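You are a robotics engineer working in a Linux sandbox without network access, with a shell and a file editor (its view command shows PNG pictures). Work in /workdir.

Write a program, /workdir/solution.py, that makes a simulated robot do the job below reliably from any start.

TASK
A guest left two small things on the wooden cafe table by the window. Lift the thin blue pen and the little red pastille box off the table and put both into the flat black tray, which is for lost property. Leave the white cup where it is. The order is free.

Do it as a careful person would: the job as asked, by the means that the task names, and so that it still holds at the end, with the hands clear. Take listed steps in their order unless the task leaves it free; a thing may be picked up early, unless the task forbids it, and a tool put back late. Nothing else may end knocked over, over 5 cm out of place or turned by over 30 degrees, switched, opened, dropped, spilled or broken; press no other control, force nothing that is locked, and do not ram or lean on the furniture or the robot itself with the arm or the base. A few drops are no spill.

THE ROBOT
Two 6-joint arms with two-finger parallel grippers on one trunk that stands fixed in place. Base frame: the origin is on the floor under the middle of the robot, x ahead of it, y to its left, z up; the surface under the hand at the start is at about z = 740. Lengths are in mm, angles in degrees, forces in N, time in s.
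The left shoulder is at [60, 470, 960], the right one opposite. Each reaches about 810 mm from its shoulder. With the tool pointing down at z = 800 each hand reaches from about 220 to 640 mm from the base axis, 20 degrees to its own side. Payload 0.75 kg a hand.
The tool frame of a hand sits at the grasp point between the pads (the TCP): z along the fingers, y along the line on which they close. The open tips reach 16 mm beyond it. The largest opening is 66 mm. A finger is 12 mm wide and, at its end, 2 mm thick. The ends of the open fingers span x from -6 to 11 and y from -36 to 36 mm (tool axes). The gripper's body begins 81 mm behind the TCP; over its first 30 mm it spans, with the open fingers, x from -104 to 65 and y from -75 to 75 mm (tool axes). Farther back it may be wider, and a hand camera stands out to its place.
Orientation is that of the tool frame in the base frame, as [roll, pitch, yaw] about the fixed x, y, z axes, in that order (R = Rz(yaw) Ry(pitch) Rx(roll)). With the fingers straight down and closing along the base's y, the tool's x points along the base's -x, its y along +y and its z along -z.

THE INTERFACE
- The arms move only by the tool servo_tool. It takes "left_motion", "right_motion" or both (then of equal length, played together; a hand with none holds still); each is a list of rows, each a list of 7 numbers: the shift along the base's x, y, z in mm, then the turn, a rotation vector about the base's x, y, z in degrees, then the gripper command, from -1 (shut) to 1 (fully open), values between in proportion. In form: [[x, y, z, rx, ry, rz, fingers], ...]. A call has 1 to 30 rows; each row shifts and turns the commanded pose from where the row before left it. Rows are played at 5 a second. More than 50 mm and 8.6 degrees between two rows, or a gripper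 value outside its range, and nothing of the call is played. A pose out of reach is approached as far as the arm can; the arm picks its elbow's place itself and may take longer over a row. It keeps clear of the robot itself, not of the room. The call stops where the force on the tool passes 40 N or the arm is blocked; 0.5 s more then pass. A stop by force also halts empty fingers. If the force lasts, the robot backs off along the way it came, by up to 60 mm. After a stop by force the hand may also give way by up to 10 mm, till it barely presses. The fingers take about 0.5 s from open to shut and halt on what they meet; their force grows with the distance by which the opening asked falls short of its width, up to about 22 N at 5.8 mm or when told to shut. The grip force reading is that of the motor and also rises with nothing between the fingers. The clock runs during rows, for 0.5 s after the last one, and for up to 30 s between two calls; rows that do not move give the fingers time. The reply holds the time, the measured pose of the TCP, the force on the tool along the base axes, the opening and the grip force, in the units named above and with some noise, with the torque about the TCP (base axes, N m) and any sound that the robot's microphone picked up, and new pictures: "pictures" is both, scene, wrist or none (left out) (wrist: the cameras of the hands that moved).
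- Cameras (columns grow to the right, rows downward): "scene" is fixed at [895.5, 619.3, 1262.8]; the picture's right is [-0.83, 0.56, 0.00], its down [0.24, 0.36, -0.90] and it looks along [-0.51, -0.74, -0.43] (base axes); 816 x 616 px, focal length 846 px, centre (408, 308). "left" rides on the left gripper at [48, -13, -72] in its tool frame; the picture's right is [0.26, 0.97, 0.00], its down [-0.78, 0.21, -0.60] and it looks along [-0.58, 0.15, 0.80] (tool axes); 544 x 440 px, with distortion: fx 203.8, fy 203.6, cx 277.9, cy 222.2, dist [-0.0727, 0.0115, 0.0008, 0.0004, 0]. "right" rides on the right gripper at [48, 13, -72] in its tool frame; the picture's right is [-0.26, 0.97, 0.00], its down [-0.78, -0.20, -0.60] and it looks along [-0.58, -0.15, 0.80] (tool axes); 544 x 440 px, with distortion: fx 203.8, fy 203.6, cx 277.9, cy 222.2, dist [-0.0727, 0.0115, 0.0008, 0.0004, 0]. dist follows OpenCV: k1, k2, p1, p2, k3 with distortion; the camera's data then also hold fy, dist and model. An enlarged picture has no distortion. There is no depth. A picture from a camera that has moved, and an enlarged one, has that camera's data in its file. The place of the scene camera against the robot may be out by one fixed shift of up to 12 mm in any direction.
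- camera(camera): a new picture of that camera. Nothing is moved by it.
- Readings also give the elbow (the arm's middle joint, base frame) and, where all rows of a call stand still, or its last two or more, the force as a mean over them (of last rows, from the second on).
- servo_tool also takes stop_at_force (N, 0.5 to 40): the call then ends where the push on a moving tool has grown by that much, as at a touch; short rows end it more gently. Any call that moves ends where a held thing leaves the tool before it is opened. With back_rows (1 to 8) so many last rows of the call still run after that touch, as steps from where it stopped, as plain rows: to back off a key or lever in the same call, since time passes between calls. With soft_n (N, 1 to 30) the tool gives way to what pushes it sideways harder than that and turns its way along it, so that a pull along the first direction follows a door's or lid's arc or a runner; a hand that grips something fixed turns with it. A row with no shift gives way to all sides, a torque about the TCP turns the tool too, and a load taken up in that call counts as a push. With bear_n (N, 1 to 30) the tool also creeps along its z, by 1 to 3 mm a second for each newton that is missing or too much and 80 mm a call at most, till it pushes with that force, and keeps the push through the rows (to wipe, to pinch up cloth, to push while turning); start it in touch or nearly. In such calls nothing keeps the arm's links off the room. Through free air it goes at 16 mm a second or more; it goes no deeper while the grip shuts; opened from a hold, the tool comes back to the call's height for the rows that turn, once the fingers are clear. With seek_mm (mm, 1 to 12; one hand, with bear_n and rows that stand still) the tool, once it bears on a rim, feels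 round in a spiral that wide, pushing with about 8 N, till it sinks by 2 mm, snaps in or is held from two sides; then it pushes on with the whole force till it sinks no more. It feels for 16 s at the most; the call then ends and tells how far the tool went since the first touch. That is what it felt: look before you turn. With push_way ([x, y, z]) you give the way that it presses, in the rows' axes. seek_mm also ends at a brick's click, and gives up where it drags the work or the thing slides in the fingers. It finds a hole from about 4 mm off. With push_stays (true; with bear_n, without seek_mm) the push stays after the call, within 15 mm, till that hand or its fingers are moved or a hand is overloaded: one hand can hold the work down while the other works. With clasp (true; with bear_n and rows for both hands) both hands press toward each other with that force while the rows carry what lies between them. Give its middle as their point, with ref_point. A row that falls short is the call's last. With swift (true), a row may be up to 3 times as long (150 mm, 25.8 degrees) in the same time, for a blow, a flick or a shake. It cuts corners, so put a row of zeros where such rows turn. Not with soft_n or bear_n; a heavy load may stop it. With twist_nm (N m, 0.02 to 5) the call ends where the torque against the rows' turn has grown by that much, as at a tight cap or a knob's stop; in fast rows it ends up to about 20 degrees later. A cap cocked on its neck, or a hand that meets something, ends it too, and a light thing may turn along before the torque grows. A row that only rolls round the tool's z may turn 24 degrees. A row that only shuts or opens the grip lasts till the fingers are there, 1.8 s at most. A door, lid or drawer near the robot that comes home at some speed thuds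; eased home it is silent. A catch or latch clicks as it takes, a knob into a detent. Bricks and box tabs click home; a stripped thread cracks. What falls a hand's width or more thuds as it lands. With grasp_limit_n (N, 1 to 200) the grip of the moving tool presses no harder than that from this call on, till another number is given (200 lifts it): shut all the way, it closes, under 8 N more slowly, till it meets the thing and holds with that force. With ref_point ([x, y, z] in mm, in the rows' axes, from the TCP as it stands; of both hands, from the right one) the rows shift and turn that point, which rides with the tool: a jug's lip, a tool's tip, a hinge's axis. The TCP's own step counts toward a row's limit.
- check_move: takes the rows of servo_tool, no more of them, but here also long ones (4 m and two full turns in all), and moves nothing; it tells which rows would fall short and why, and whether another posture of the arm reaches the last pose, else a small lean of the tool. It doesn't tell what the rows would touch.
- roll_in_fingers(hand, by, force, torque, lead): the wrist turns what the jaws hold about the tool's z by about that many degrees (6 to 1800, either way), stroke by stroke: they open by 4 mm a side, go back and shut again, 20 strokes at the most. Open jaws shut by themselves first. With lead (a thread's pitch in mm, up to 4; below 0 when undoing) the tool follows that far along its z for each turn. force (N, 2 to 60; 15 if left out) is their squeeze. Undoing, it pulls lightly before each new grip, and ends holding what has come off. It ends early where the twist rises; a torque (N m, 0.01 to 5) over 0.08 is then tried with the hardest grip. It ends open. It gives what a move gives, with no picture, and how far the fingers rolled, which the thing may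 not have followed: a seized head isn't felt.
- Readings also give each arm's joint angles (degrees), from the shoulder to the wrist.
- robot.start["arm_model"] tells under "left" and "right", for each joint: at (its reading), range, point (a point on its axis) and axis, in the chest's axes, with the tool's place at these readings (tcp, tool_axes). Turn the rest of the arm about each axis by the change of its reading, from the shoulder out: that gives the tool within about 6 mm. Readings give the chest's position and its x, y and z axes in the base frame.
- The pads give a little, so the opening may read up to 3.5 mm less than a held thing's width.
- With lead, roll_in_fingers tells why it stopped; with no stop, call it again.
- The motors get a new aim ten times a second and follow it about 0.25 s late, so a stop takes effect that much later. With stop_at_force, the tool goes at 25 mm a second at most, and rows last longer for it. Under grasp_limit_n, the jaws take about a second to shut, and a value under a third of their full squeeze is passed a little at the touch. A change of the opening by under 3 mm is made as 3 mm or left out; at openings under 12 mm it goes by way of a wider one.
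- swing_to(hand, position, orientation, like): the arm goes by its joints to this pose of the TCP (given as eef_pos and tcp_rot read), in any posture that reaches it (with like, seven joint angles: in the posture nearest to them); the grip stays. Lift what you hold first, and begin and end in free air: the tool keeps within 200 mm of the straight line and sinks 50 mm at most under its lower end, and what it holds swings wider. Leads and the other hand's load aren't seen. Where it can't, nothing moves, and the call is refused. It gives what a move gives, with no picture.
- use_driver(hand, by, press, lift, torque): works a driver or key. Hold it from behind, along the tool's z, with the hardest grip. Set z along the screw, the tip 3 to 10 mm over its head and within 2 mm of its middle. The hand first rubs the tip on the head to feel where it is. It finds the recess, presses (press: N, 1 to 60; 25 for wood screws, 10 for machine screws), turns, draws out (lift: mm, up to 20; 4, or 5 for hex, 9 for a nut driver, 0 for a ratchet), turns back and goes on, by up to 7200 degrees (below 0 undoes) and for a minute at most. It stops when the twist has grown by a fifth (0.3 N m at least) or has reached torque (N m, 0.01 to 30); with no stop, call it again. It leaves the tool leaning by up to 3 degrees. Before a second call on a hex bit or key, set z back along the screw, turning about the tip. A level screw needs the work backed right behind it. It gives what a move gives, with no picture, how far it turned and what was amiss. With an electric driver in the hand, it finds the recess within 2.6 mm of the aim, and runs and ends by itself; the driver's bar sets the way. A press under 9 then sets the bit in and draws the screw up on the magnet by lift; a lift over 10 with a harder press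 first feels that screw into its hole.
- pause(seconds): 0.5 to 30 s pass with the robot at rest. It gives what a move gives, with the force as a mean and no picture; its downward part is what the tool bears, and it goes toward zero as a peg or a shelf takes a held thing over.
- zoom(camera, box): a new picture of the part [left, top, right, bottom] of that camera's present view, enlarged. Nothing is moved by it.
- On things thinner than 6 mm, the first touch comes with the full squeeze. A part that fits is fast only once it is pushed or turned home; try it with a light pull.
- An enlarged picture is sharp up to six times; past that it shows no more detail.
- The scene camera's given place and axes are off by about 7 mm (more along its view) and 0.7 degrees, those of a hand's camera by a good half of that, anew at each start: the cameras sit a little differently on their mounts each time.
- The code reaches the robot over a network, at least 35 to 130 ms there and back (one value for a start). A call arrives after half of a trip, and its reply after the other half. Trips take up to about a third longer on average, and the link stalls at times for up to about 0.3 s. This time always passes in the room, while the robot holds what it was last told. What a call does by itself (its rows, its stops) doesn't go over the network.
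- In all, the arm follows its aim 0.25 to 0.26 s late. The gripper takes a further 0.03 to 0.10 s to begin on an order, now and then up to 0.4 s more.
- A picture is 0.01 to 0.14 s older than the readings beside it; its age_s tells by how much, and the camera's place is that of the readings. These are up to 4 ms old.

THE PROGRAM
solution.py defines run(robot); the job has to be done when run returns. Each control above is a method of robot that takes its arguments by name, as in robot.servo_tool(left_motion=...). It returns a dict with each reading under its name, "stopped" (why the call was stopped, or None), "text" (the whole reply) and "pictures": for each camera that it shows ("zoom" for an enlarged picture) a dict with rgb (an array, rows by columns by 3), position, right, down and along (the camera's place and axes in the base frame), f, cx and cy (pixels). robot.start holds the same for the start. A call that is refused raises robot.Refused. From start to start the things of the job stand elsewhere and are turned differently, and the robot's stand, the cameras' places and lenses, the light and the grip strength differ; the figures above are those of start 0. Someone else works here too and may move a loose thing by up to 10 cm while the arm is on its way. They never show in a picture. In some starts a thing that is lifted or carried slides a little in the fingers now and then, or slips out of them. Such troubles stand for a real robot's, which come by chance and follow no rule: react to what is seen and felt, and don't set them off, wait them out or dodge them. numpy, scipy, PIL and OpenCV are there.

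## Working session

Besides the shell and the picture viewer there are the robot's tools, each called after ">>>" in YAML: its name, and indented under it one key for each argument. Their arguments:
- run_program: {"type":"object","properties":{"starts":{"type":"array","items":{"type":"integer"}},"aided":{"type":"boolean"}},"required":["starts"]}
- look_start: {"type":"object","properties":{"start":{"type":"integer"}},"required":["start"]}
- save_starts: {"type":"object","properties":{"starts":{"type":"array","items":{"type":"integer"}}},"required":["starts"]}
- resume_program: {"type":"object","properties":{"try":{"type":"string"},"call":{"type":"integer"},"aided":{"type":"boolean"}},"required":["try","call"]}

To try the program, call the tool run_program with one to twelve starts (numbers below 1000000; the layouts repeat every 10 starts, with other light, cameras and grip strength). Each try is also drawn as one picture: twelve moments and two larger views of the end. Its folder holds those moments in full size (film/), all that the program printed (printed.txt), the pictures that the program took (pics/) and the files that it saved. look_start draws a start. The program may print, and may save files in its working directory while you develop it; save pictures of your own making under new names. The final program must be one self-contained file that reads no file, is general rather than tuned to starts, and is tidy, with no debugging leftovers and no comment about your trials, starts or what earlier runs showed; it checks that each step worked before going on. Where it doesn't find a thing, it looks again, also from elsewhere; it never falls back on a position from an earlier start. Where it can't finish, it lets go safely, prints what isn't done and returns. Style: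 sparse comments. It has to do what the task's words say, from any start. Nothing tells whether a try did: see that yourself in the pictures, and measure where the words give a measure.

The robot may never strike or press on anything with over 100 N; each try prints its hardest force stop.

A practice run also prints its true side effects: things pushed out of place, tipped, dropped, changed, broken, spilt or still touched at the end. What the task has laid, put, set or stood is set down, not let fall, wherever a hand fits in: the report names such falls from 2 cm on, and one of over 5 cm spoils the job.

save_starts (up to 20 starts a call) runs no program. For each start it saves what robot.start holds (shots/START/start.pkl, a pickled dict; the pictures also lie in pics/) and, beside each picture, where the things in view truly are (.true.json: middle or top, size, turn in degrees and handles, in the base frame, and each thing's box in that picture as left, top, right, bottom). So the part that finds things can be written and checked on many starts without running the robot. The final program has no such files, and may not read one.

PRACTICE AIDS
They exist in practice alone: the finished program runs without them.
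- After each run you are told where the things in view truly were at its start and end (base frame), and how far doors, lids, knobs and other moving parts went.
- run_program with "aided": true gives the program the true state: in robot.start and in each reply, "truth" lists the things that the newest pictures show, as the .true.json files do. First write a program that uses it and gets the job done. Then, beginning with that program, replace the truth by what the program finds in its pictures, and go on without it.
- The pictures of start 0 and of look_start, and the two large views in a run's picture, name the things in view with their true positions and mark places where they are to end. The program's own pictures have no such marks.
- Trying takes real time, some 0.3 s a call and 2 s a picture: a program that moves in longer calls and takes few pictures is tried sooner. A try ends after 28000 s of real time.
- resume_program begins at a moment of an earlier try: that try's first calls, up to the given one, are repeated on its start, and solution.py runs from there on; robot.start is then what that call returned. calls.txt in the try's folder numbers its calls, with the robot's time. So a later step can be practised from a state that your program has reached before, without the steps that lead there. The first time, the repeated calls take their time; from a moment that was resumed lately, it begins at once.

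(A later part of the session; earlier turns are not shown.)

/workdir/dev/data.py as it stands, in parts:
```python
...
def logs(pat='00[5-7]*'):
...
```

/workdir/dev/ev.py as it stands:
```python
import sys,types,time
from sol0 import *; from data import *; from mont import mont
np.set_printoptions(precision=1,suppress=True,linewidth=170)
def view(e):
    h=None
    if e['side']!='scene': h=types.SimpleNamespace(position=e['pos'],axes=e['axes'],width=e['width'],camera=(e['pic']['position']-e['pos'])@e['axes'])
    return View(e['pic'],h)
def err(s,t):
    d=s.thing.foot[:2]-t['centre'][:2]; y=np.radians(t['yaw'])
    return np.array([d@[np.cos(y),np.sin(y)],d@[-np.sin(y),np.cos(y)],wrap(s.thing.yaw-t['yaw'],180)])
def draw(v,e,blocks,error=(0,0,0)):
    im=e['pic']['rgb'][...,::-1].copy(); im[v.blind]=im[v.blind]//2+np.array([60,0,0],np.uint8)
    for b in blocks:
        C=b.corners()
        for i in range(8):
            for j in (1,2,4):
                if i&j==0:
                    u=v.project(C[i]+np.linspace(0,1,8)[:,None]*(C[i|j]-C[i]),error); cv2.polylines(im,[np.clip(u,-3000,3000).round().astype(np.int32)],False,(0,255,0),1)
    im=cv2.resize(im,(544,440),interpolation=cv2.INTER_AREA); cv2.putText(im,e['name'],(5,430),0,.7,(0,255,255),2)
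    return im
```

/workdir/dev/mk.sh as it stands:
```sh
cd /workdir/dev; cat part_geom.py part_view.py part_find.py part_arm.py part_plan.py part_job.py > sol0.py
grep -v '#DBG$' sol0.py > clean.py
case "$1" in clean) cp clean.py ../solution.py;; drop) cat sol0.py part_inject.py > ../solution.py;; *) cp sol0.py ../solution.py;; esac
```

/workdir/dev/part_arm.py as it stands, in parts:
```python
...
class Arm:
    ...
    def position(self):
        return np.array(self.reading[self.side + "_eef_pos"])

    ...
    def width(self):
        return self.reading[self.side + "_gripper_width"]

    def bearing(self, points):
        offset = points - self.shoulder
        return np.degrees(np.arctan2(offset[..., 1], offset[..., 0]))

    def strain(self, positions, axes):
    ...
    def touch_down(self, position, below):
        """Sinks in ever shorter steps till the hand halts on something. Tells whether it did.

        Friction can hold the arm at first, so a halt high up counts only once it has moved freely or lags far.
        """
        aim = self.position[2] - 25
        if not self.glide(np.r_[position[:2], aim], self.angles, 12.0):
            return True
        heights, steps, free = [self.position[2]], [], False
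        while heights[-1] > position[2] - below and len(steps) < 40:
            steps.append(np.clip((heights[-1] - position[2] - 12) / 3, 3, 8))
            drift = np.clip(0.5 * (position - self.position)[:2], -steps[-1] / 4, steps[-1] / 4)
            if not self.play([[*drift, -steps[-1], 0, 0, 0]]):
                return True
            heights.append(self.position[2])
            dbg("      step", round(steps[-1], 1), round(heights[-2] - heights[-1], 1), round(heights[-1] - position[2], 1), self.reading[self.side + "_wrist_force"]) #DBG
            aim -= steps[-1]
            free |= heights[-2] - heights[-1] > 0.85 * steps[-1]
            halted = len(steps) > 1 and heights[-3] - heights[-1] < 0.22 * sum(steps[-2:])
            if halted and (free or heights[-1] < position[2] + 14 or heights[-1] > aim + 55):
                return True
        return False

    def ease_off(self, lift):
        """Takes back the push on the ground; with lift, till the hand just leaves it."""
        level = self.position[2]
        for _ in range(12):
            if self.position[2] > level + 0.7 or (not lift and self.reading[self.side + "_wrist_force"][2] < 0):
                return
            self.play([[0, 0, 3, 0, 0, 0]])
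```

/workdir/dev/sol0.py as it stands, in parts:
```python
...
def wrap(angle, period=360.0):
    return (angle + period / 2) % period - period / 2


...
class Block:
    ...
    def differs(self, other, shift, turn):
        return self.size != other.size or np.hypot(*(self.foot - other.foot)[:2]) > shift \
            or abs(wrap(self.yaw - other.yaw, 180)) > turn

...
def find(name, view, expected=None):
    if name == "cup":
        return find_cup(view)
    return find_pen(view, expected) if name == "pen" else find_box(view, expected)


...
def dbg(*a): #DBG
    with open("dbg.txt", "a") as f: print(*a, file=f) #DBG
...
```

```bash
cd /workdir/dev; cat part_job.py part_inject.py
```

```text
# ---------------------------------------------------------------- the job

class Job:
    def __init__(self, robot):
        self.robot = robot
        self.arms = [Arm(robot, side) for side in ("left", "right")]
        self.seen = {}
        self.tray = None
        self.watched = None  # the tray as the fixed camera sees it
        self.places = None  # where there is table to set things on
        self.tried = []
        self.fallen = set()
        self.missing = list(THINGS)

    def look(self, arm=None):
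        camera = arm.side if arm else "scene"
        reply = self.robot.camera(camera=camera)
        dbg_log(self, reply, arm) #DBG
        return View(reply["pictures"][camera], arm, self.watched.error if self.watched and not arm else None)

    def note(self, view):
        """Takes over whatever the picture shows better than it is known, or elsewhere."""
        found = {name: find(name, view) for name in LOOSE}
        for name, new in found.items():
            old = self.seen.get(name)
            if new and (not old or new.doubt < old.doubt or new.whole and new.doubt < 35 and
                        np.hypot(*(new.thing.foot - old.thing.foot)[:2]) > new.doubt + old.doubt + 20):
                self.seen[name] = new
        return found

    def make_room(self, arm):
        for other in self.arms:
            rest = np.array([340.0, np.sign(other.shoulder[1]) * 320, TABLE + 280])
            if other is not arm and np.linalg.norm(other.position - rest) > 40:
                other.travel(rest, (0, 0, 0))

    def look_at(self, target, distance, turn=0.0):
        plans = [(arm, *plan_view(arm, target, distance, turn)) for arm in self.arms]
        arm, position, angles, cost = min(plans, key=lambda p: p[3] + np.linalg.norm(p[0].position - p[1]) / 1000)
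        if not np.isfinite(cost):
            return None
        self.make_room(arm)
        arm.rise(CLEAR_Z + TIP + 15)
        arm.opening = OPEN
        arm.travel(position, angles)
        return self.look(arm)

    def sweep(self, hints):
        """Hand pictures of the likely places, then of the whole table."""
        places = [(hint, 280, turn) for turn in (0, 55) for hint in hints]
        places += [(place, 380, 0) for place in grid((380, 620), (-200, 200, 0), (TABLE,))]
        for place in places:
            view = self.look_at(*place)
            if view:
                yield view

    def search(self, name):
        hints = [s.thing.foot for s in (self.seen.pop(name, None), find(name, self.look())) if s]
        for view in self.sweep(hints):
            found = self.note(view)[name]
            if found and not found.whole:
                closer = self.look_at(found.thing.foot, 250)
                found = closer and self.note(closer)[name] or found
            if found:
                self.seen[name] = found
                return
        raise Trouble(f"the {name} is not to be seen")

    def tray_moved(self):
        """Follows the tray with the fixed camera."""
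        if not self.watched:
            return False
        view = self.look()
        kept, anew = fit_tray(view, self.watched.tray, 25.0), find_tray(view)
        fit = anew if anew.share > kept.share + 0.12 else kept
        if fit.share < 0.5 or not fit.tray.differs(self.watched.tray, 15, 4):
            return False
        self.tray = self.watched.tray = fit.tray
        dbg("tray moved", fit) #DBG
        return True

    def tray_corrected(self, arm):
        """Measures the tray against the hand that hovers over it. Tells whether that changed anything."""
        fit = fit_tray(self.look(arm), self.tray, 20.0)
        dbg("  corr", fit.tray.foot - self.tray.foot, round(fit.tray.yaw - self.tray.yaw, 1), round(fit.share, 2)) #DBG
        if fit.share < 0.23 or not fit.tray.differs(self.tray, 6, 3):
            return False
        self.tray = fit.tray
        return True

    def survey(self):
        pictures = self.robot.start["pictures"]
        scene = View(pictures["scene"])
        for arm in self.arms:
            self.note(View(pictures[arm.side], arm))
        fit = find_tray(scene)
        if fit.share > 0.5:
            self.watched = fit
        else:
            fit = next((f for f in map(find_tray, self.sweep([fit.tray.foot])) if f.share > 0.65), None)
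        if not fit:
            raise Trouble("the tray is not to be seen")
        self.tray = fit.tray
        dbg("tray", fit) #DBG
        for name in LOOSE:
            if name not in self.seen or self.seen[name].doubt > 45:
                self.attempt(self.search, name)
        self.places = table_places(scene, [s.thing for s in self.seen.values()], self.tray)

    def obstacles(self, name):
        return [ROBOT_SHELF] + tray_walls(self.tray) + [s.thing for other, s in self.seen.items() if other != name]

    def in_tray(self, name):
        seen = self.seen[name]
        inset = self.tray.inset(seen.thing.corners()).min()
        if inset > -60: dbg("in_tray", name, round(inset), round(seen.on_wood, 2)) #DBG
        return inset > 25 and seen.on_wood < 0.8 or inset > -25 and seen.on_wood < 0.3

    def done(self, name):
        return name in self.seen and name not in self.fallen and self.in_tray(name)

    def plan(self, name):
        """A grasp, and a spot on the table if the thing had better be set down and taken anew on its way."""
        thing, obstacles = self.seen[name].thing, self.obstacles(name)
        grasps = plan_grasps(self.arms, thing, obstacles, [g for at, g in self.tried if not at.differs(thing, 25, 15)])
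        grasp, relay = plan_direct(grasps, thing, self.tray, obstacles), None
        if not grasp or grasp.cost > 3.5:
            first, spot = plan_relay(grasps, self.arms, thing, self.tray, self.places, obstacles)
            if first and (not grasp or first.cost + 2.5 < grasp.cost):
                grasp, relay = first, spot
        if not grasp:
            raise Trouble("no hand can take it there")
        self.tried.append((thing, grasp))
        return grasp, relay

    def line_up(self, name, grasp):
        """Brings the open fingers over the thing by sight. Tells whether it still is where it was planned for."""
        arm, planned = grasp.arm, self.seen[name].thing
        position, angles = grasp.pose(planned)
        self.make_room(arm)
        arm.rise(CLEAR_Z + TIP + 15)
        arm.opening = openings(planned)[0]
        arm.travel(position - tool_axes(angles) @ [10, 0, 125], angles)
        view = self.look(arm)
        self.note(view)
        found, before = find(name, view, planned), None
        for _ in range(6):
            if not found:
                arm.rise(CLEAR_Z + TIP + 15)
                self.search(name)
                return False
            self.seen[name] = found
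            if found.thing.differs(planned, 35, 15):
                return False
            position, angles = grasp.pose(found.thing)
            position += spin(2, angles[0]) @ [-0.011 * max(grasp.tilt, 0), 0, 1] * (45 if is_low(planned) else 65)
            miss = (arm.position - position) @ spin(2, angles[0])
            dbg("  line", miss, round(wrap(arm.angles[0] - angles[0]), 1), found.whole) #DBG
            if before and not found.thing.differs(before, 7, 5) and abs(miss[0]) < 10 and abs(miss[1]) < 4:
                return True
            arm.move(position, angles, (3, 8), 15)
            found, before = find(name, self.look(arm), planned), found.thing
        return False

    def take(self, name, grasp):
        arm, thing = grasp.arm, self.seen[name].thing
        position, angles = grasp.pose(thing)
        touched = arm.touch_down(position, 18 if is_low(thing) else 0)
        if arm.position[2] > position[2] + 14:
            raise Trouble("the fingers met something on their way down")
        if touched:
            arm.ease_off(lift=False)
        found = find(name, self.look(arm), thing)
        if found and (found.whole or abs(wrap(found.thing.yaw - thing.yaw, 180)) < 12):
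            miss = (grasp.pose(replace(thing, foot=found.thing.foot))[0] - arm.position) @ spin(2, angles[0])
            dbg("  at", miss, found.whole) #DBG
            if abs(miss[0]) > 28 or abs(miss[1]) > 11 or found.whole and found.thing.size[2] < thing.size[2]:
                self.seen[name] = found
                raise Trouble("it is not between the fingers")
        if not arm.grip(thing.size[1], PEN_GRIP if is_pen(thing) else BOX_GRIP):
            arm.release(openings(thing)[0])
            raise Trouble("the grip missed")
        dbg("  width", arm.width) #DBG

    def set_down(self, arm, spot):
        """Lowers the held thing till it rests. Tells whether it got down to the spot."""
        arm.touch_down(spot.position, 12)
        dbg("  down", arm.position - spot.position) #DBG
        if arm.position[2] > spot.position[2] + (25 if is_low(spot.thing) else 40):
            return False
        arm.ease_off(lift=True)
        arm.release(openings(spot.thing)[1])
        return True

    def carry(self, arm, spot):
        height = travel_height(spot.thing, spot.angles)
        arm.rise(height)
        arm.move(np.r_[spot.position[:2], height + 10], spot.angles, (4, 10), 22)

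    def deliver(self, name, grasp, relay):
        arm, thing = grasp.arm, self.seen[name].thing
        spot, blocked, measured = relay, [], bool(relay)

        def change(feet, angles):
            if not spot:
                return 0.0
            return np.linalg.norm(feet - spot.thing.foot, axis=1) / 100 + np.abs(angles[:, 0] - spot.angles[0]) / 60

        for _ in range(1 if relay else 6):
            spot = relay or plan_spot(arm, thing, grasp.tilt, tray_places(self.tray, 8), self.obstacles(name) + blocked, change)
            if not spot:
                break
            dbg("  spot", spot.thing.foot, self.tray.local(spot.thing.foot), spot.angles, round(spot.cost, 1)) #DBG
            self.carry(arm, spot)
            if self.tray_moved():
                measured = False
            elif not measured and self.tray_corrected(arm):
                measured = True
            elif self.set_down(arm, spot):
                self.seen[name] = Sighting(spot.thing, 15.0)
                return
            else:
                blocked.append(replace(spot.thing, size=(30.0, 30.0, 30.0)))
        raise Trouble("there is no clear place to set it down")

    def put_back(self, arm, origin):
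        """Lets go where the thing was taken or, failing that, on whatever is below the hand."""
        with suppress(Trouble):
            self.carry(arm, origin)
        arm.touch_down(np.r_[arm.position[:2], origin.position[2]], 12)
        arm.ease_off(lift=True)
        arm.release(openings(origin.thing)[1])

    def transfer(self, name):
        """One go at getting the thing into the tray, or a stage nearer to it."""
        self.tray_moved()
        grasp, relay = self.plan(name)
        dbg(name, grasp.arm.side, self.seen[name].thing.foot, round(grasp.yaw), grasp.tilt, round(grasp.cost, 1), self.seen[name].thing.size, relay is not None) #DBG
        if not self.line_up(name, grasp):
            return
        arm, thing = grasp.arm, self.seen[name].thing
        self.take(name, grasp)
        self.tried.clear()
        try:
            try:
                self.deliver(name, grasp, relay)
            finally:
                if arm.held_width:
                    self.put_back(arm, Spot(thing, grasp.pose(thing)[1]))
        except Dropped:
            self.fallen.add(name)
            self.seen[name] = Sighting(replace(thing, foot=np.r_[arm.position[:2], TABLE]), 60.0)
            raise Trouble("it slipped out of the fingers") from None
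        self.fallen.discard(name)
        arm.rise(CLEAR_Z + TIP + 40)
        found = find(name, self.look(arm), thing)
        if found and found.whole:
            self.seen[name] = found

    def put_away(self, name):
        """What has fallen into the tray is taken up again too, to be set down properly."""
        known, troubles = name in self.seen, 0
        for _ in range(10):
            if not known:
                self.search(name)
            if self.done(name) or troubles > 3:
                return
            known = self.attempt(self.transfer, name)
            troubles += not known

    def check(self):
        """Looks the tray over from above and tells what is not in it."""
        self.tray_moved()
        inside = [s.thing.foot for name, s in self.seen.items() if name in THINGS and self.tray.inset(s.thing.foot) > 0]
        view = self.look_at(np.mean(inside or [self.tray.foot], axis=0), 280)
        for name in THINGS:
            found = view and find(name, view)
            if found and found.whole:
                self.seen[name] = found
            else:
                self.attempt(self.search, name)
        return [name for name in THINGS if not self.done(name)]

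    def attempt(self, step, *args):
        try:
            step(*args)
        except (Trouble, self.robot.Refused) as trouble:
            print(*args, trouble, sep=": ")
            dbg(*args, trouble) #DBG
            return False
        return True

    def work(self):
        self.survey()
        for _ in range(3):
            for name in self.missing:
                self.attempt(self.put_away, name)
            self.missing = self.check()
            if not self.missing:
                return


def run(robot):
    job = Job(robot)
    job.attempt(job.work)
    for name in job.missing:
        print(f"Not done: the {name} has not been set down in the tray.")
    if not job.missing:
        print("The pen and the pastille box are in the tray.")
import pickle, inspect #DBG
np.set_printoptions(precision=1, suppress=True, linewidth=170) #DBG
def dbg(*a): #DBG
    with open("dbg.txt", "a") as f: print(*a, file=f) #DBG
def dbg_log(job, r, arm): #DBG
    side = arm.side if arm else "scene"; a = arm or job.arms[0]; fr = inspect.stack()[2] #DBG
    tag = fr.frame.f_locals.get("name", "") + "_" + fr.function #DBG
    with open("log.pkl", "ab") as f: pickle.dump(dict(tag=tag, side=side, pic=r["pictures"][side], pos=a.position, axes=a.axes, width=a.width, truth=r.get("truth", []), tray=job.tray and (job.tray.foot, job.tray.yaw)), f) #DBG
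import random
_play = Arm.play; _drops = {}
def _p(self, rows, **o):
    kind = self.held_width and (self.held_width > 14)
    if self.held_width and len(rows) > 3 and self.position[2] > 800 and not _drops.get(kind) and random.random() < 0.45:
        _drops[kind] = 1; k = random.randrange(1, len(rows)); _play(self, rows[:k], **o)
        dbg("INJECT", self.position)
        g = 2 * (self.held_width + 8) / OPEN - 1
        self.reading = self.robot.servo_tool(**{self.side + "_motion": [[0.] * 6 + [g]] * 4 + [[0.] * 6 + [-1.]] * 7})
        rows = rows[k:]
    return _play(self, rows, **o)
Arm.play = _p
```

```bash
cd /workdir/runs; ls | tail -12; grep -c step 018_*/dbg.txt; grep -B8 -A3 STOP 018_start103/dbg.txt | head -80; cat /workdir/dev/t_stress.py
```

```text
014_start39
014_start46
018_start103
018_start115
018_start118
018_start129
018_start134
018_start138
018_start30
018_start35
018_start36
018_start38
018_start103/dbg.txt:54
018_start115/dbg.txt:90
018_start118/dbg.txt:37
018_start129/dbg.txt:64
018_start134/dbg.txt:99
018_start138/dbg.txt:67
018_start30/dbg.txt:105
018_start35/dbg.txt:88
018_start36/dbg.txt:100
018_start38/dbg.txt:65
      step 3.0 3.2 8.8 [-4.3, 5.1, 5.1]
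      step 3.0 1.3 7.5 [4.8, -4.3, 5.9]
      step 3.0 2.4 5.1 [5.7, -4.3, 5.4]
      step 3.0 4.4 0.7 [5.8, -5.7, 3.8]
      step 3.0 4.3 -3.6 [-5.0, 6.2, 5.3]
  at [-2.2 -0.5  3.6] False
  width 21.8
  spot [610.4 107.4 743.5] [-16.  -24.    3.5] [-45.9   0.   30. ] 0.0
STOP [441.3 -63.6 933.8] 21.2 stopped in row 4 (left hand): the force on the tool passed its limit at 40 N (the readings are from after the 
  corr [-8.2 -7.4  0. ] 1.4 0.54
  spot [609.7 108.7 743.5] [ -8.  -16.    3.5] [-46.8   0.   30. ] 0.1
      step 8.0 2.6 115.6 [25.2, -15.3, 0.2]
from ev import *
from multiprocessing import Pool
def spoil(e,rng):
    x=e['pic']['rgb'].astype(np.float32)/255; gains=np.exp(rng.normal(0,.045,3)); bright=np.exp(rng.uniform(-.3,.2)); gamma=np.exp(rng.normal(0,.08))
    x=cv2.GaussianBlur(x,(0,0),rng.uniform(.1,.9)); x=np.clip(x*gains*bright,0,1)**gamma+rng.normal(0,rng.uniform(0,.02),x.shape)
    e=dict(e); e['pic']=dict(e['pic'],rgb=np.clip(x*255,0,255).astype(np.uint8)); return e,np.r_[gains,bright,gamma].round(2).tolist()
def job(src):
    out=[]; rng=np.random.default_rng(abs(hash(str(src)))%1000 if False else sum(map(ord,str(src)))*7+SEED)
    for k,e in enumerate(starts([src]) if isinstance(src,int) else logs(src)):
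        if k>45: break
        if e['side']=='scene':
            if e['tag']!='start': continue
            f,p=spoil(e,rng); b=find_tray(view(f)); t=e['T']['tray']; d=np.hypot(*(b.tray.foot[:2]-t['centre'][:2]))
            out.append(('tray',d<38 and abs(wrap(b.tray.yaw-t['yaw'],180))<5 and b.share>.5,e['name'],p,round(d),round(b.share,2))); continue
        if not e['tag'].endswith(('start','look_at','line_up')): continue
        f,p=spoil(e,rng); v,w=view(e),view(f)
        for n in LOOSE:
            a=find(n,v); ex=a.thing if a and e['tag']==n+'_line_up' else None
            if ex: a=find(n,v,ex)
            b=find(n,w,ex)
            if a and a.whole and a.doubt<35:
                d=b and round(np.hypot(*(a.thing.foot-b.thing.foot)[:2]))
                out.append((n,bool(b) and d<max(a.doubt,10) and (n=='cup' or not a.thing.differs(b.thing,99,12 if ex else 25)),e['name'],p,d))
            elif b and b.doubt<45 and n in e['T'] and np.hypot(*(b.thing.foot[:2]-e['T'][n]['centre'][:2]))>b.doubt*1.3+25: out.append((n,False,e['name'],p,'FP'))
    return out
SEED=int(sys.argv[1])
if __name__=='__main__':
    ids=sorted(int(os.path.basename(d)) for d in glob.glob('/workdir/shots/*'))
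    runs=[r.split('/')[-1] for r in sorted(glob.glob('/workdir/runs/01[48]*'))]
    with Pool(2) as p: R=sum(p.map(job,ids+runs,1),[])
    for n in ('tray',)+LOOSE:
        Q=[r for r in R if r[0]==n]; bad=[r for r in Q if not r[1]]; print(n,len(bad),'of',len(Q))
        for r in [r for r in bad if r[2][0]!='s' or n=='tray'][:12]: print('   ',*r[2:])
```

>>> run_program:
  starts: [118,33,103,115]
  aided: true

```text
start 118: the program ran to its end; ended at 183 s after 153 calls; force stops 0; side effects: none; picture: runs/019_start118/film.png
truly, at the start (base frame, mm): pen middle [358.0, 274.0, 745.0], turned -89.0 degrees; letter tray middle [720.0, 224.0, 772.0], turned 149.0 degrees; rosehip pastille box middle [320.0, -49.0, 777.0], turned 176.0 degrees; espresso cup middle [547.0, -121.0, 768.0], turned -90.0 degrees
truly, at the end (base frame, mm): pen middle [697.0, 142.0, 749.0], turned 170.0 degrees; letter tray middle [720.0, 224.0, 772.0], turned 149.0 degrees; rosehip pastille box middle [650.0, 217.0, 781.0], turned 155.0 degrees; espresso cup middle [547.0, -121.0, 768.0], turned -90.0 degrees
The pen and the pastille box are in the tray.

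start 33: the program ran to its end; ended at 167 s after 147 calls; force stops 0; side effects: none; picture: runs/019_start33/film.png
truly, at the start (base frame, mm): pen middle [311.0, 179.0, 745.0], turned -110.0 degrees; letter tray middle [619.0, 124.0, 772.0], turned 5.0 degrees; rosehip pastille box middle [421.0, -74.0, 777.0], turned 91.0 degrees; espresso cup middle [426.0, -171.0, 768.0], turned -90.0 degrees
truly, at the end (base frame, mm): pen middle [596.0, 169.0, 748.0], turned -49.0 degrees; letter tray middle [620.0, 123.0, 772.0], turned 5.0 degrees; rosehip pastille box middle [590.0, 92.0, 781.0], turned 116.0 degrees; espresso cup middle [426.0, -171.0, 768.0], turned -90.0 degrees
The pen and the pastille box are in the tray.

start 103: the program ran to its end; ended at 174 s after 152 calls; force stops 0; side effects: none; picture: runs/019_start103/film.png
truly, at the start (base frame, mm): pen middle [311.0, 179.0, 745.0], turned -110.0 degrees; letter tray middle [619.0, 124.0, 772.0], turned 5.0 degrees; rosehip pastille box middle [421.0, -74.0, 777.0], turned 91.0 degrees; espresso cup middle [426.0, -171.0, 768.0], turned -90.0 degrees
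truly, at the end (base frame, mm): pen middle [606.0, 187.0, 749.0], turned -48.0 degrees; letter tray middle [620.0, 124.0, 772.0], turned 5.0 degrees; rosehip pastille box middle [597.0, 105.0, 781.0], turned 130.0 degrees; espresso cup middle [426.0, -171.0, 768.0], turned -90.0 degrees
The pen and the pastille box are in the tray.

start 115: the program ran to its end; ended at 233 s after 209 calls; force stops 0; side effects: none; picture: runs/019_start115/film.png
truly, at the start (base frame, mm): pen middle [314.0, 168.0, 745.0], turned -6.0 degrees; letter tray middle [706.0, 176.0, 772.0], turned -93.0 degrees; rosehip pastille box middle [469.0, -64.0, 777.0], turned -163.0 degrees; espresso cup middle [520.0, -157.0, 768.0], turned -90.0 degrees
truly, at the end (base frame, mm): pen middle [659.0, 197.0, 750.0], turned 36.0 degrees; letter tray middle [705.0, 177.0, 772.0], turned -93.0 degrees; rosehip pastille box middle [608.0, 249.0, 781.0], turned 21.0 degrees; espresso cup middle [520.0, -157.0, 768.0], turned -90.0 degrees
The pen and the pastille box are in the tray.
```

```bash
cd /workdir/runs; ls | tail -6; cat 019_start33/dbg.txt | head -120
```

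```text
018_start36
018_start38
019_start103
019_start115
019_start118
019_start33
tray TrayFit(tray=Block(foot=array([628.2, 122.1, 740. ]), yaw=np.float64(364.0430324068915), size=(251.0, 341.0, 64.0), radius=0.0), share=np.float64(0.9675895626479792), error=array([ 0.2,  0.4, -5.6]))
pen left [328.6 196.1 740. ] 249 20.0 0.8 (142.0, 11.0, 10.0) False
pen left [305.  161.9 740. ] -107 20.0 0.9 (142.0, 11.0, 10.0) False
  line [-16.5  -0.8  71.2] -0.7 True
  line [ 8.6 -3.1  4.3] -0.7 True
  line [-3.4 -1.6 -1.7] 0.2 True
      step 3.0 3.1 13.4 [-9.2, 7.8, 6.9]
      step 3.0 3.2 10.2 [-9.3, 7.6, 6.6]
      step 3.0 2.8 7.4 [-8.0, 8.1, 7.1]
      step 3.0 1.5 5.9 [-9.3, 10.6, 11.7]
      step 3.0 0.0 5.9 [-9.8, 13.3, 18.1]
      step 3.0 0.1 5.8 [-12.7, 17.6, 25.3]
  at [-1.6  2.9 -5.8] True
  width 8.8
  spot [616.3 177.4 743.5] [-8.  56.   3.5] [-46.5   0.   20. ] 0.0
  corr [-4.7  5.1  0. ] 1.8 0.3
  spot [610.8 174.1 743.5] [-8.  48.   3.5] [-46.3   0.   20. ] 0.1
      step 8.0 5.9 96.3 [20.5, -11.1, -0.2]
      step 8.0 5.2 91.1 [18.4, -9.4, 1.0]
      step 8.0 4.5 86.6 [14.1, -7.6, 2.3]
      step 8.0 3.4 83.2 [11.7, -4.9, 3.2]
      step 8.0 2.2 81.0 [6.6, -3.5, 5.7]
      step 8.0 6.1 74.9 [4.4, -3.1, 5.5]
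      step 8.0 8.5 66.4 [5.7, -1.9, 6.2]
      step 8.0 7.5 58.9 [5.2, -3.3, 5.5]
      step 8.0 7.7 51.2 [5.9, -3.0, 6.2]
      step 8.0 8.2 43.0 [5.0, -3.1, 6.0]
      step 8.0 8.7 34.3 [3.0, -1.4, 4.7]
      step 7.4 7.2 27.1 [5.3, -2.8, 5.0]
      step 5.0 5.3 21.8 [3.2, -2.7, 4.9]
      step 3.3 3.4 18.4 [2.6, -2.0, 5.6]
      step 3.0 4.7 13.7 [-7.9, 3.3, 5.4]
      step 3.0 5.1 8.6 [-17.0, 8.2, 5.8]
      step 3.0 2.0 6.6 [-21.6, 10.9, 6.5]
      step 3.0 2.3 4.3 [-22.8, 10.5, 6.6]
      step 3.0 1.9 2.4 [-21.9, 10.5, 8.5]
      step 3.0 -0.2 2.6 [-22.2, 10.9, 9.6]
      step 3.0 -0.1 2.7 [-12.3, 5.8, 9.8]
  down [ 2.5 -1.2  2.7]
in_tray pen 63 0.5
box left [424.1 -76.9 740. ] 269 35.0 1.5 (48.0, 22.0, 75.0) False
  line [-35.9  -1.6  52.6] 0.8 True
  line [ 1.8  3.2 -0.2] -2.2 True
      step 8.0 8.7 31.2 [-15.1, 18.4, 4.3]
      step 6.4 6.0 25.2 [-17.4, 19.8, 4.4]
      step 4.4 5.2 20.0 [-16.9, 20.0, 5.2]
      step 3.0 1.3 18.7 [-12.9, 16.8, 5.4]
      step 3.0 4.2 14.5 [-13.5, 16.8, 5.5]
      step 3.0 2.0 12.5 [-13.7, 16.3, 5.4]
      step 3.0 2.8 9.7 [-12.7, 15.0, 5.6]
      step 3.0 0.3 9.4 [-3.2, 3.2, 5.1]
      step 3.0 0.7 8.7 [4.6, -5.2, 5.5]
  at [-8.4  1.8 -7.3] False
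  width 21.7
  spot [603.7  84.9 743.5] [-24.  -40.    3.5] [-61.3   0.   35. ] 0.2
  corr [-5.9 -5.7  0. ] 0.5 0.54
  spot [605.2  87.9 743.5] [-16.  -32.    3.5] [-62.   0.  35.] 0.1
      step 8.0 7.3 109.1 [5.7, -2.3, 5.6]
      step 8.0 7.3 101.8 [6.1, -3.3, 5.3]
      step 8.0 7.5 94.3 [4.8, -3.9, 6.7]
      step 8.0 8.5 85.8 [4.4, -2.7, 5.4]
      step 8.0 7.3 78.5 [5.2, -2.2, 6.4]
      step 8.0 7.3 71.2 [5.0, -2.4, 6.2]
      step 8.0 8.2 63.0 [5.6, -3.6, 5.3]
      step 8.0 8.4 54.6 [5.5, -3.4, 6.4]
      step 8.0 8.0 46.6 [5.5, -3.1, 5.8]
      step 8.0 8.6 38.0 [6.5, -3.0, 5.4]
      step 8.0 7.7 30.3 [5.1, -3.7, 5.3]
      step 6.1 6.2 24.1 [5.0, -2.6, 5.1]
      step 4.0 4.1 20.0 [5.6, -2.8, 5.9]
      step 3.0 3.2 16.8 [5.5, -2.3, 5.5]
      step 3.0 2.5 14.3 [5.2, -2.3, 4.9]
      step 3.0 3.0 11.3 [4.7, -1.9, 5.2]
      step 3.0 1.5 9.8 [6.3, -3.9, 6.6]
      step 3.0 0.4 9.4 [3.5, -3.0, 6.7]
      step 3.0 0.6 8.8 [5.0, -4.2, 7.7]
  down [ 0.9 -1.   8.8]
in_tray box 90 0.5
in_tray pen 31 0.05
in_tray box 77 0.08
```

```bash
cd /workdir/runs; cat > /workdir/dev/t_step.py <<'E'
import glob,re,sys,numpy as np
seqs=[]
for f in sorted(glob.glob('/workdir/runs/'+sys.argv[1]+'/dbg.txt')):
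    cur=[];last=''
    for l in open(f):
        if l.strip().startswith('step'):
            cur.append([float(x) for x in re.findall(r'-?\d+\.?\d*',l)])
        else:
            if cur: seqs.append((f.split('/')[-2],what,l.strip()[:40],np.array(cur)))
            cur=[]
            if l.split() and l.split()[0] in('pen','box'): what=l.split()[0]
for n,w,l,s in seqs:
    print(n[4:],w,l.split()[0],len(s),'h %.1f'%s[-1,2],'fz',s[-6:,5],'pr',s[-6:,1],'maxF %.0f'%np.linalg.norm(s[:,3:],axis=1).max())
E
python3 /workdir/dev/t_step.py '01[89]*' | cut -c1-170
```

```text
start103 pen at 7 h 6.7 fz [ 6.8  5.8  6.3  5.9 11.8 16.6] pr [3.6 2.2 3.8 3.4 0.8 0. ] maxF 17
start103 pen down 15 h 7.4 fz [ 5.9  4.3  5.9  5.   8.9 10.2] pr [4.8 4.9 2.7 5.7 0.3 0.1] maxF 26
start103 box at 12 h -3.6 fz [5.2 5.1 5.9 5.4 3.8 5.3] pr [0.5 3.2 1.3 2.4 4.4 4.3] maxF 28
start103 box down 20 h 16.7 fz [5.7 5.1 5.9 5.7 7.7 8.4] pr [ 8.   5.7  4.3  3.1 -0.2  0.4] maxF 29
start115 pen at 8 h 4.5 fz [ 7.1  6.9  7.   8.1 10.8 17.5] pr [ 2.8  2.9  2.   2.2 -0.2 -0.2] maxF 18
start115 pen down 21 h 2.8 fz [ 6.5  6.6  6.9  6.   8.3 10.9] pr [ 3.8  2.4  1.6  1.   1.3 -0.1] maxF 29
start115 box at 11 h -2.3 fz [5.5 5.  5.1 4.1 5.  5.1] pr [3.4 3.1 2.  3.1 3.6 4.7] maxF 15
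start115 box down 25 h -3.0 fz [5.7 3.8 5.  7.3 9.  9.9] pr [3.1 2.4 3.1 0.9 0.6 0.2] maxF 31
start115 box at 11 h -3.0 fz [6.4 4.3 6.  5.3 5.  6.1] pr [3.  2.8 1.6 4.6 3.  4.9] maxF 20
start115 box down 14 h 18.9 fz [5.6 6.1 4.1 5.9 7.5 8.9] pr [ 9.   7.5  5.1  4.3 -0.1  0.6] maxF 12
start118 box at 11 h -0.4 fz [5.1 5.  5.1 4.9 5.2 5.3] pr [2.  1.  3.  3.2 3.6 2.2] maxF 20
start118 box down 26 h -13.1 fz [5.3 4.9 5.9 5.8 7.  9. ] pr [2.6 2.9 2.7 1.5 1.8 1.5] maxF 27
start129 pen at 9 h 0.3 fz [ 6.4  7.3  6.5  9.3 14.3 19.3] pr [ 3.7  2.4  3.3  1.5  0.1 -0.2] maxF 28
start129 pen down 5 h 93.6 fz [-1.2  0.4  1.9  3.4  5.2] pr [8.3 4.4 2.4 2.1 1. ] maxF 27
start129 pen down 19 h -1.6 fz [ 4.4  6.2  6.1  7.6  8.1 10.1] pr [2.  2.5 2.6 3.7 0.9 0. ] maxF 32
start129 box at 10 h -0.1 fz [5.6 4.9 6.3 5.5 6.2 6.3] pr [2.6 4.3 2.4 2.  3.4 1.7] maxF 15
start129 box down 21 h 4.2 fz [5.1 5.4 5.  4.9 7.  9.3] pr [3.7 5.2 4.1 3.4 0.4 0.2] maxF 33
start134 pen at 8 h -0.4 fz [ 5.   5.2  5.7  5.8  8.6 15. ] pr [3.3 2.9 2.9 3.3 0.4 0. ] maxF 20
start134 pen down 19 h -2.2 fz [5.1 5.5 6.  7.5 7.  6.3] pr [3.3 3.9 1.6 0.7 1.  0.1] maxF 29
start134 box at 11 h -2.5 fz [6.  6.2 5.5 6.  5.6 5.4] pr [2.1 3.8 2.9 2.  3.4 2.6] maxF 8
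start134 box down 23 h -13.7 fz [ 4.9  5.1  9.5 10.2 10.1 10.4] pr [3.3 1.8 1.4 2.6 3.7 3. ] maxF 20
start134 box at 12 h -1.0 fz [3.6 4.7 4.3 4.1 4.9 4.9] pr [2.8 3.2 0.7 3.2 0.3 2.3] maxF 25
start134 box down 26 h -14.0 fz [ 6.5 10.1  9.9  9.2 10.3 10.2] pr [1.  0.4 1.8 2.  1.9 3. ] maxF 13
start138 pen at 14 h -2.3 fz [ 4.3  4.5  5.8 11.  13.9 17.2] pr [3.4 3.  3.7 2.1 0.3 0.2] maxF 18
start138 pen down 22 h 6.8 fz [6.9 6.4 5.6 7.7 5.4 8.4] pr [ 3.1  4.5 -0.3  2.1 -0.1  0.6] maxF 24
start138 box at 11 h -2.1 fz [4.7 5.  4.7 4.5 5.4 4.3] pr [2.5 2.2 1.1 3.  2.8 3. ] maxF 20
start138 box down 20 h 15.2 fz [5.1 4.2 5.6 7.3 8.6 9.2] pr [5.3 4.5 3.4 2.2 0.2 0.2] maxF 26
start30 pen at 7 h -0.0 fz [ 4.9  5.5  5.4  5.5  8.5 10.9] pr [3.2 2.3 3.5 2.5 0.3 0.1] maxF 34
start30 pen down 19 h 0.1 fz [5.4 6.7 6.4 7.9 8.5 7. ] pr [2.3 4.1 2.2 1.6 0.2 0. ] maxF 31
start30 box at 12 h -0.3 fz [4.6 5.8 4.9 4.2 4.6 5. ] pr [3.1 3.1 3.1 3.2 3.  3.3] maxF 7
start30 box at 10 h -3.9 fz [5.3 5.8 4.3 4.7 5.1 5.3] pr [3.  3.  3.  4.8 3.  4.2] maxF 19
start30 box down 20 h -4.8 fz [4.1 4.7 4.2 4.7 6.1 6.5] pr [4.6 3.3 2.2 4.4 0.4 0.2] maxF 24
start30 box at 12 h -0.1 fz [5.1 6.2 4.8 5.3 4.9 4.8] pr [3.1 2.5 0.1 2.6 3.4 2.2] maxF 22
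start30 box down 25 h -7.6 fz [10.6 11.6 12.8 14.2 16.6 16.6] pr [3.1 4.2 6.7 3.3 0.  0. ] maxF 33
start35 pen at 8 h 1.7 fz [ 6.4  6.6  6.3  6.4 11.2 19. ] pr [3.5 3.  2.1 3.9 1.2 0.1] maxF 23
start35 pen down 18 h 0.3 fz [5.9 4.8 5.8 6.7 8.5 9. ] pr [3.1 3.6 2.1 1.7 0.  0.4] maxF 31
start35 box at 11 h -0.4 fz [5.9 4.5 4.7 5.4 5.1 5.4] pr [2.1 2.9 3.9 3.5 2.2 2.6] maxF 12
start35 box down 22 h -0.9 fz [4.5 3.6 4.4 4.2 5.5 7.3] pr [3.  4.3 4.7 1.9 0.  0.3] maxF 22
start35 box at 11 h -3.1 fz [5.5 5.1 5.6 6.7 6.7 5.6] pr [2.2 3.7 2.4 3.  3.  3.6] maxF 9
start35 box down 18 h -1.3 fz [3.9 2.9 3.6 2.7 3.8 5.4] pr [ 3.6  4.5  3.4  2.8  1.  -0.6] maxF 29
start36 pen at 8 h 0.8 fz [ 4.5  4.8  4.8  8.7 14.2 20.1] pr [2.5 4.1 3.9 1.4 0.1 0.1] maxF 37
start36 pen down 19 h 2.8 fz [4.9 4.6 5.4 5.2 7.  6.4] pr [3.  3.6 2.5 2.1 0.4 0.2] maxF 25
start36 box at 10 h -1.5 fz [5.5 4.7 5.5 5.5 4.8 4.2] pr [2.8 2.4 3.6 4.2 4.5 3.1] maxF 16
start36 box down 31 h -13.9 fz [13.8 14.2 14.6 14.9 15.  13.9] pr [0.8 1.5 2.3 2.  2.1 2.7] maxF 18
start36 box at 11 h -2.8 fz [3.9 5.8 5.  4.2 5.4 4.1] pr [4.6 0.9 2.8 3.8 3.1 5.5] maxF 23
start36 box down 21 h -3.0 fz [4.7 4.4 4.  4.1 7.2 8.5] pr [ 3.   2.7  3.3  4.   0.4 -0.1] maxF 25
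start38 pen at 9 h -2.0 fz [ 5.6  5.7  5.7  6.7 13.2 19.6] pr [3.6 4.1 2.8 2.5 0.2 0.2] maxF 28
start38 pen down 21 h 7.1 fz [4.9 4.5 4.6 7.5 8.5 9.9] pr [3.2 3.  3.1 5.3 0.  0.2] maxF 24
start38 box at 10 h -2.0 fz [4.7 4.2 4.8 5.  4.7 5.2] pr [2.3 3.  3.3 3.9 2.1 5.4] maxF 13
start38 box down 25 h -1.5 fz [5.1 4.8 5.2 5.8 6.9 9.2] pr [2.  3.8 2.5 1.8 0.6 0.7] maxF 30
start103 pen at 7 h 6.1 fz [ 6.5  7.1  7.6  8.  14.9 20.9] pr [2.1 3.3 3.1 2.7 0.  0. ] maxF 25
start103 pen down 15 h 6.5 fz [ 5.2  4.7  4.9  6.4  9.2 10.2] pr [4.7 4.  3.5 2.5 0.2 0.1] maxF 28
start103 box width 12 h -0.8 fz [4.5 5.2 5.6 4.6 5.3 4.6] pr [2.9 3.4 2.1 0.8 0.7 2.8] maxF 28
start103 box down 24 h 2.3 fz [4.7 8.  8.6 7.6 9.  9.5] pr [3.9 0.4 1.3 0.7 0.9 0.4] maxF 22
start115 pen at 10 h 1.9 fz [ 6.3  6.4  6.3  9.6 18.2 25.4] pr [2.1 1.6 2.4 2.6 0.1 0. ] maxF 26
start115 pen down 20 h 0.5 fz [4.6 4.9 5.3 6.9 9.2 9.6] pr [3.  5.9 3.7 3.6 0.5 0.4] maxF 31
start115 box at 11 h -2.8 fz [5.5 5.7 5.4 4.8 4.7 4.2] pr [2.7 1.7 3.3 2.5 5.2 3.2] maxF 7
start115 box down 24 h -3.1 fz [3.5 2.  5.7 5.9 7.8 9.5] pr [4.3 4.3 0.2 1.7 0.5 0.5] maxF 32
start115 box at 11 h -2.5 fz [6.4 5.4 5.3 5.9 5.2 4.8] pr [3.7 2.  3.1 2.8 5.8 4.1] maxF 19
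start115 box down 19 h 4.7 fz [5.2 5.4 5.3 5.2 7.8 8.3] pr [3.2 2.  4.4 2.  0.1 0.5] maxF 13
start118 pen at 14 h -2.2 fz [ 4.4  6.8  6.4 11.1 16.1 22.3] pr [3.7 3.9 3.2 2.2 0.2 0.1] maxF 32
start118 pen down 16 h 20.6 fz [5.1 6.3 4.9 7.2 6.3 3.7] pr [ 7.5  8.7  5.4  7.1 -0.6  1. ] maxF 25
start118 box at 11 h -1.9 fz [4.2 4.7 5.  5.2 5.  4.6] pr [3.8 3.4 1.9 1.7 3.4 2.9] maxF 20
start118 box down 29 h -13.4 fz [11.6 11.  11.9 10.7 10.8 11.6] pr [2.2 1.7 2.5 1.6 3.3 3.3] maxF 31
start33 pen at 6 h 5.8 fz [ 6.9  6.6  7.1 11.7 18.1 25.3] pr [3.1 3.2 2.8 1.5 0.  0.1] maxF 33
start33 pen down 21 h 2.7 fz [5.8 6.5 6.6 8.5 9.6 9.8] pr [ 5.1  2.   2.3  1.9 -0.2 -0.1] maxF 27
start33 box at 9 h 8.7 fz [5.4 5.5 5.4 5.6 5.1 5.5] pr [1.3 4.2 2.  2.8 0.3 0.7] maxF 27
start33 box down 19 h 8.8 fz [5.5 4.9 5.2 6.6 6.7 7.7] pr [3.2 2.5 3.  1.5 0.4 0.6] maxF 10
```

```bash
cd /workdir/dev; cat sub.py; python3 - <<'E'
p='part_arm.py'; s=open(p).read()
s=s.replace('''        return self.reading[self.side + "_gripper_width"]
''','''        return self.reading[self.side + "_gripper_width"]

    @property
    def upthrust(self):
        return self.reading[self.side + "_wrist_force"][2]
''')
s=s.replace('''"""Sinks in ever shorter steps till the hand halts on something. Tells whether it did.''','''"""Sinks in ever shorter steps till the hand halts or presses on something. Tells whether it did.''')
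s=s.replace('''heights, steps, free = [self.position[2]], [], False''','''heights, steps, forces, free = [self.position[2]], [], [], False''')
s=s.replace('''            heights.append(self.position[2])
''','''            heights.append(self.position[2])
            forces.append(self.upthrust)
''')
s=s.replace('''            if halted and (free or heights[-1] < position[2] + 14 or heights[-1] > aim + 55):
                return True
''','''            if halted and (free or heights[-1] < position[2] + 14 or heights[-1] > aim + 55):
                return True
            push = np.array(forces[-2:]) - np.median(forces[-8:])
            if len(steps) > 3 and (push[-1] > 7 or push.min() > 3.5 and heights[-1] < position[2] + 14):
                return True
''')
s=s.replace('''(not lift and self.reading[self.side + "_wrist_force"][2] < 0)''','''(not lift and self.upthrust < 0)''')
open(p,'w').write(s)
E
cat >> t_step.py <<'E'
print('--- new criterion')
for n,w,l,s in seqs:
    for k in range(4,len(s)+1):
        f=s[:k,5]; push=f[-2:]-np.median(f[-8:])
        if push[-1]>7 or push.min()>3.5 and s[k-1,2]<14:
            if k<len(s): print(n[4:],w,l.split()[0],'early by',len(s)-k,'h',s[k-1,2],'->',s[-1,2],f[-5:],s[max(k-4,0):k,1])
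            break
E
python3 t_step.py '01[89]*' | sed -n '/--- new/,$p'
```

```text
def sub(f,*pairs):
    s=open(f).read()
    for a,b in pairs:
        assert a in s,(f,a)
        s=s.replace(a,b)
    open(f,'w').write(s)
--- new criterion
start129 pen at early by 1 h 0.1 -> 0.3 [ 6.4  7.3  6.5  9.3 14.3] [2.4 3.3 1.5 0.1]
start134 box down early by 2 h -7.0 -> -13.7 [ 4.7  4.9  5.1  9.5 10.2] [3.3 1.8 1.4 2.6]
start134 box down early by 3 h -7.1 -> -14.0 [ 3.9  5.7  6.5 10.1  9.9] [1.1 1.  0.4 1.8]
start138 pen at early by 1 h -2.1 -> -2.3 [ 4.3  4.5  5.8 11.  13.9] [3.  3.7 2.1 0.3]
start36 pen at early by 1 h 0.9 -> 0.8 [ 4.5  4.8  4.8  8.7 14.2] [4.1 3.9 1.4 0.1]
start36 box down early by 6 h -2.5 -> -13.9 [ 5.2  5.1  6.5  9.4 12.6] [2.6 1.4 0.7 0.8]
start38 pen at early by 1 h -1.8 -> -2.0 [ 5.6  5.7  5.7  6.7 13.2] [4.1 2.8 2.5 0.2]
start103 pen at early by 1 h 6.1 -> 6.1 [ 6.5  7.1  7.6  8.  14.9] [3.3 3.1 2.7 0. ]
start115 pen at early by 1 h 1.9 -> 1.9 [ 6.3  6.4  6.3  9.6 18.2] [1.6 2.4 2.6 0.1]
start118 pen at early by 1 h -2.1 -> -2.2 [ 4.4  6.8  6.4 11.1 16.1] [3.9 3.2 2.2 0.2]
start33 pen at early by 1 h 5.9 -> 5.8 [ 6.9  6.6  7.1 11.7 18.1] [3.2 2.8 1.5 0. ]
```

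```bash
cd /workdir/dev; sh mk.sh; time python3 t_stress.py 1 2>&1 | cut -c1-150
```

```text
tray 1 of 80
    s115_scene [0.98, 1.03, 1.07, 1.1, 0.88] 13 0.47
pen 8 of 233
    14s36_29__look_at [0.96, 1.03, 1.02, 0.86, 0.96] None
    14s36_33__look_at [0.96, 0.99, 0.96, 0.83, 0.86] None
    14s38_15__look_at [0.94, 1.04, 0.94, 0.87, 1.0] None
    18s118_45__look_at [1.05, 1.16, 0.99, 0.83, 1.0] None
box 30 of 183
    14s26_12_box_line_up [1.0, 0.96, 0.99, 0.85, 1.02] 15
    14s31_9_box_line_up [1.07, 1.03, 1.08, 0.75, 1.17] 20
    14s31_11_box_line_up [1.03, 0.99, 1.02, 0.81, 0.9] None
    14s32_16_box_line_up [1.03, 1.01, 1.0, 1.09, 0.91] 11
    14s34_6_pen_line_up [1.1, 1.05, 0.97, 0.87, 1.0] FP
    14s34_14_box_line_up [0.99, 0.99, 0.98, 1.17, 1.04] 19
    14s37_10_box_line_up [0.95, 1.05, 1.0, 0.92, 1.09] 11
    18s103_15_box_line_up [0.99, 0.98, 1.07, 1.19, 0.98] 4
    18s115_4__look_at [1.04, 1.04, 0.96, 0.91, 0.94] FP
    18s118_40__look_at [1.0, 1.06, 1.03, 1.17, 0.92] 13
    18s129_13_box_line_up [1.02, 1.0, 0.97, 0.76, 1.0] None
    18s129_14_box_line_up [1.09, 1.01, 1.08, 0.98, 0.97] 21
cup 11 of 83
    14s30_24__look_at [0.98, 0.9, 0.96, 0.82, 0.98] None
    14s34_15_box_line_up [0.97, 1.08, 0.96, 1.11, 1.03] None
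    14s35_18_box_line_up [0.98, 0.96, 1.0, 1.2, 0.99] None
    14s46_5__look_at [1.01, 0.96, 1.06, 0.83, 1.0] None
    18s129_15_box_line_up [0.95, 0.87, 0.94, 0.9, 1.07] None
    18s30_18__look_at [1.03, 0.92, 1.04, 1.18, 0.97] None
real	2m6.981s
user	4m8.655s
sys	0m1.784s
```

```bash
cd /workdir/dev; cat ev.py; cat > t_boxs.py <<'E'
from ev import *
from multiprocessing import Pool
def spoil(e,rng,kind):
    x=e['pic']['rgb'].astype(np.float32)/255
    if kind=='blur': x=cv2.GaussianBlur(x,(0,0),.8)
    if kind=='noise': x=x+rng.normal(0,.015,x.shape)
    if kind=='gain': x=x*np.exp(rng.normal(0,.045,3))
    if kind=='bright': x=x*1.18
    if kind=='dim': x=x*.8
    e=dict(e); e['pic']=dict(e['pic'],rgb=np.clip(x*255,0,255).astype(np.uint8)); return e
KINDS=sys.argv[1].split(',')
def job(src):
    out=[]; rng=np.random.default_rng(sum(map(ord,str(src))))
    for k,e in enumerate(logs(src)):
        if e['side']=='scene' or e['tag']!='box_line_up': continue
        v=view(e); a=find('box',v)
        if not a: continue
        ex=a.thing; a=find('box',v,ex)
        if not a.whole: continue
        for kind in KINDS:
            b=find('box',view(spoil(e,rng,kind)),ex)
            d=b and round(np.hypot(*(a.thing.foot-b.thing.foot)[:2]))
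            out.append((kind,bool(b) and d<8 and not a.thing.differs(b.thing,99,10),e['name'],d,b and round(wrap(a.thing.yaw-b.thing.yaw,180)),np.round(a.info,1),b and np.round(b.info,1)))
    return out
if __name__=='__main__':
    runs=[r.split('/')[-1] for r in sorted(glob.glob('/workdir/runs/01[489]*'))]
    with Pool(2) as p: R=sum(p.map(job,runs,1),[])
    for n in KINDS:
        Q=[r for r in R if r[0]==n]; bad=[r for r in Q if not r[1]]; print(n,len(bad),'of',len(Q))
        for r in bad[:10]: print('   ',*r[2:])
E
time python3 t_boxs.py blur,noise,gain,bright,dim
```

```text
import sys,types,time
from sol0 import *; from data import *; from mont import mont
np.set_printoptions(precision=1,suppress=True,linewidth=170)
def view(e):
    h=None
    if e['side']!='scene': h=types.SimpleNamespace(position=e['pos'],axes=e['axes'],width=e['width'],camera=(e['pic']['position']-e['pos'])@e['axes'])
    return View(e['pic'],h)
def err(s,t):
    d=s.thing.foot[:2]-t['centre'][:2]; y=np.radians(t['yaw'])
    return np.array([d@[np.cos(y),np.sin(y)],d@[-np.sin(y),np.cos(y)],wrap(s.thing.yaw-t['yaw'],180)])
def draw(v,e,blocks,error=(0,0,0)):
    im=e['pic']['rgb'][...,::-1].copy(); im[v.blind]=im[v.blind]//2+np.array([60,0,0],np.uint8)
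    for b in blocks:
        C=b.corners()
        for i in range(8):
            for j in (1,2,4):
                if i&j==0:
                    u=v.project(C[i]+np.linspace(0,1,8)[:,None]*(C[i|j]-C[i]),error); cv2.polylines(im,[np.clip(u,-3000,3000).round().astype(np.int32)],False,(0,255,0),1)
    im=cv2.resize(im,(544,440),interpolation=cv2.INTER_AREA); cv2.putText(im,e['name'],(5,430),0,.7,(0,255,255),2)
    return im
blur 0 of 83
noise 31 of 83
    14s32_14_box_line_up 10 9 [0.9 0. ] [5.1 0. ]
    14s32_15_box_line_up 16 16 [1.1 0. ] [19.2  0. ]
    14s32_16_box_line_up 8 5 [0.8 0. ] [5.3 0. ]
    14s33_13_box_line_up 8 -2 [2.2 0. ] [7.1 0. ]
    14s34_22_box_line_up 16 2 [1.5 0. ] [8.2 0. ]
    14s34_23_box_line_up 9 -1 [5.3 0. ] [11.4  0. ]
    14s35_17_box_line_up 8 10 [1.1 0. ] [4.4 0. ]
    14s37_10_box_line_up 221 -32 [1.5 0. ] [1.4 0.4]
    14s37_11_box_line_up 8 -7 [1.5 0. ] [6.1 0. ]
    14s38_33_box_line_up 20 -11 [0.9 0. ] [26.4  0. ]
gain 0 of 83
bright 3 of 83
    14s31_11_box_line_up 29 -2 [2.5 0. ] [27.2  0. ]
    18s103_15_box_line_up 4 -13 [3.6 0. ] [10.7  0. ]
    19s33_12_box_line_up 8 -12 [3.5 0. ] [5.7 0. ]
dim 1 of 83
    14s31_11_box_line_up 19 -1 [2.5 0. ] [22.2  0. ]
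real	1m6.067s
user	2m8.790s
sys	0m1.265s
```

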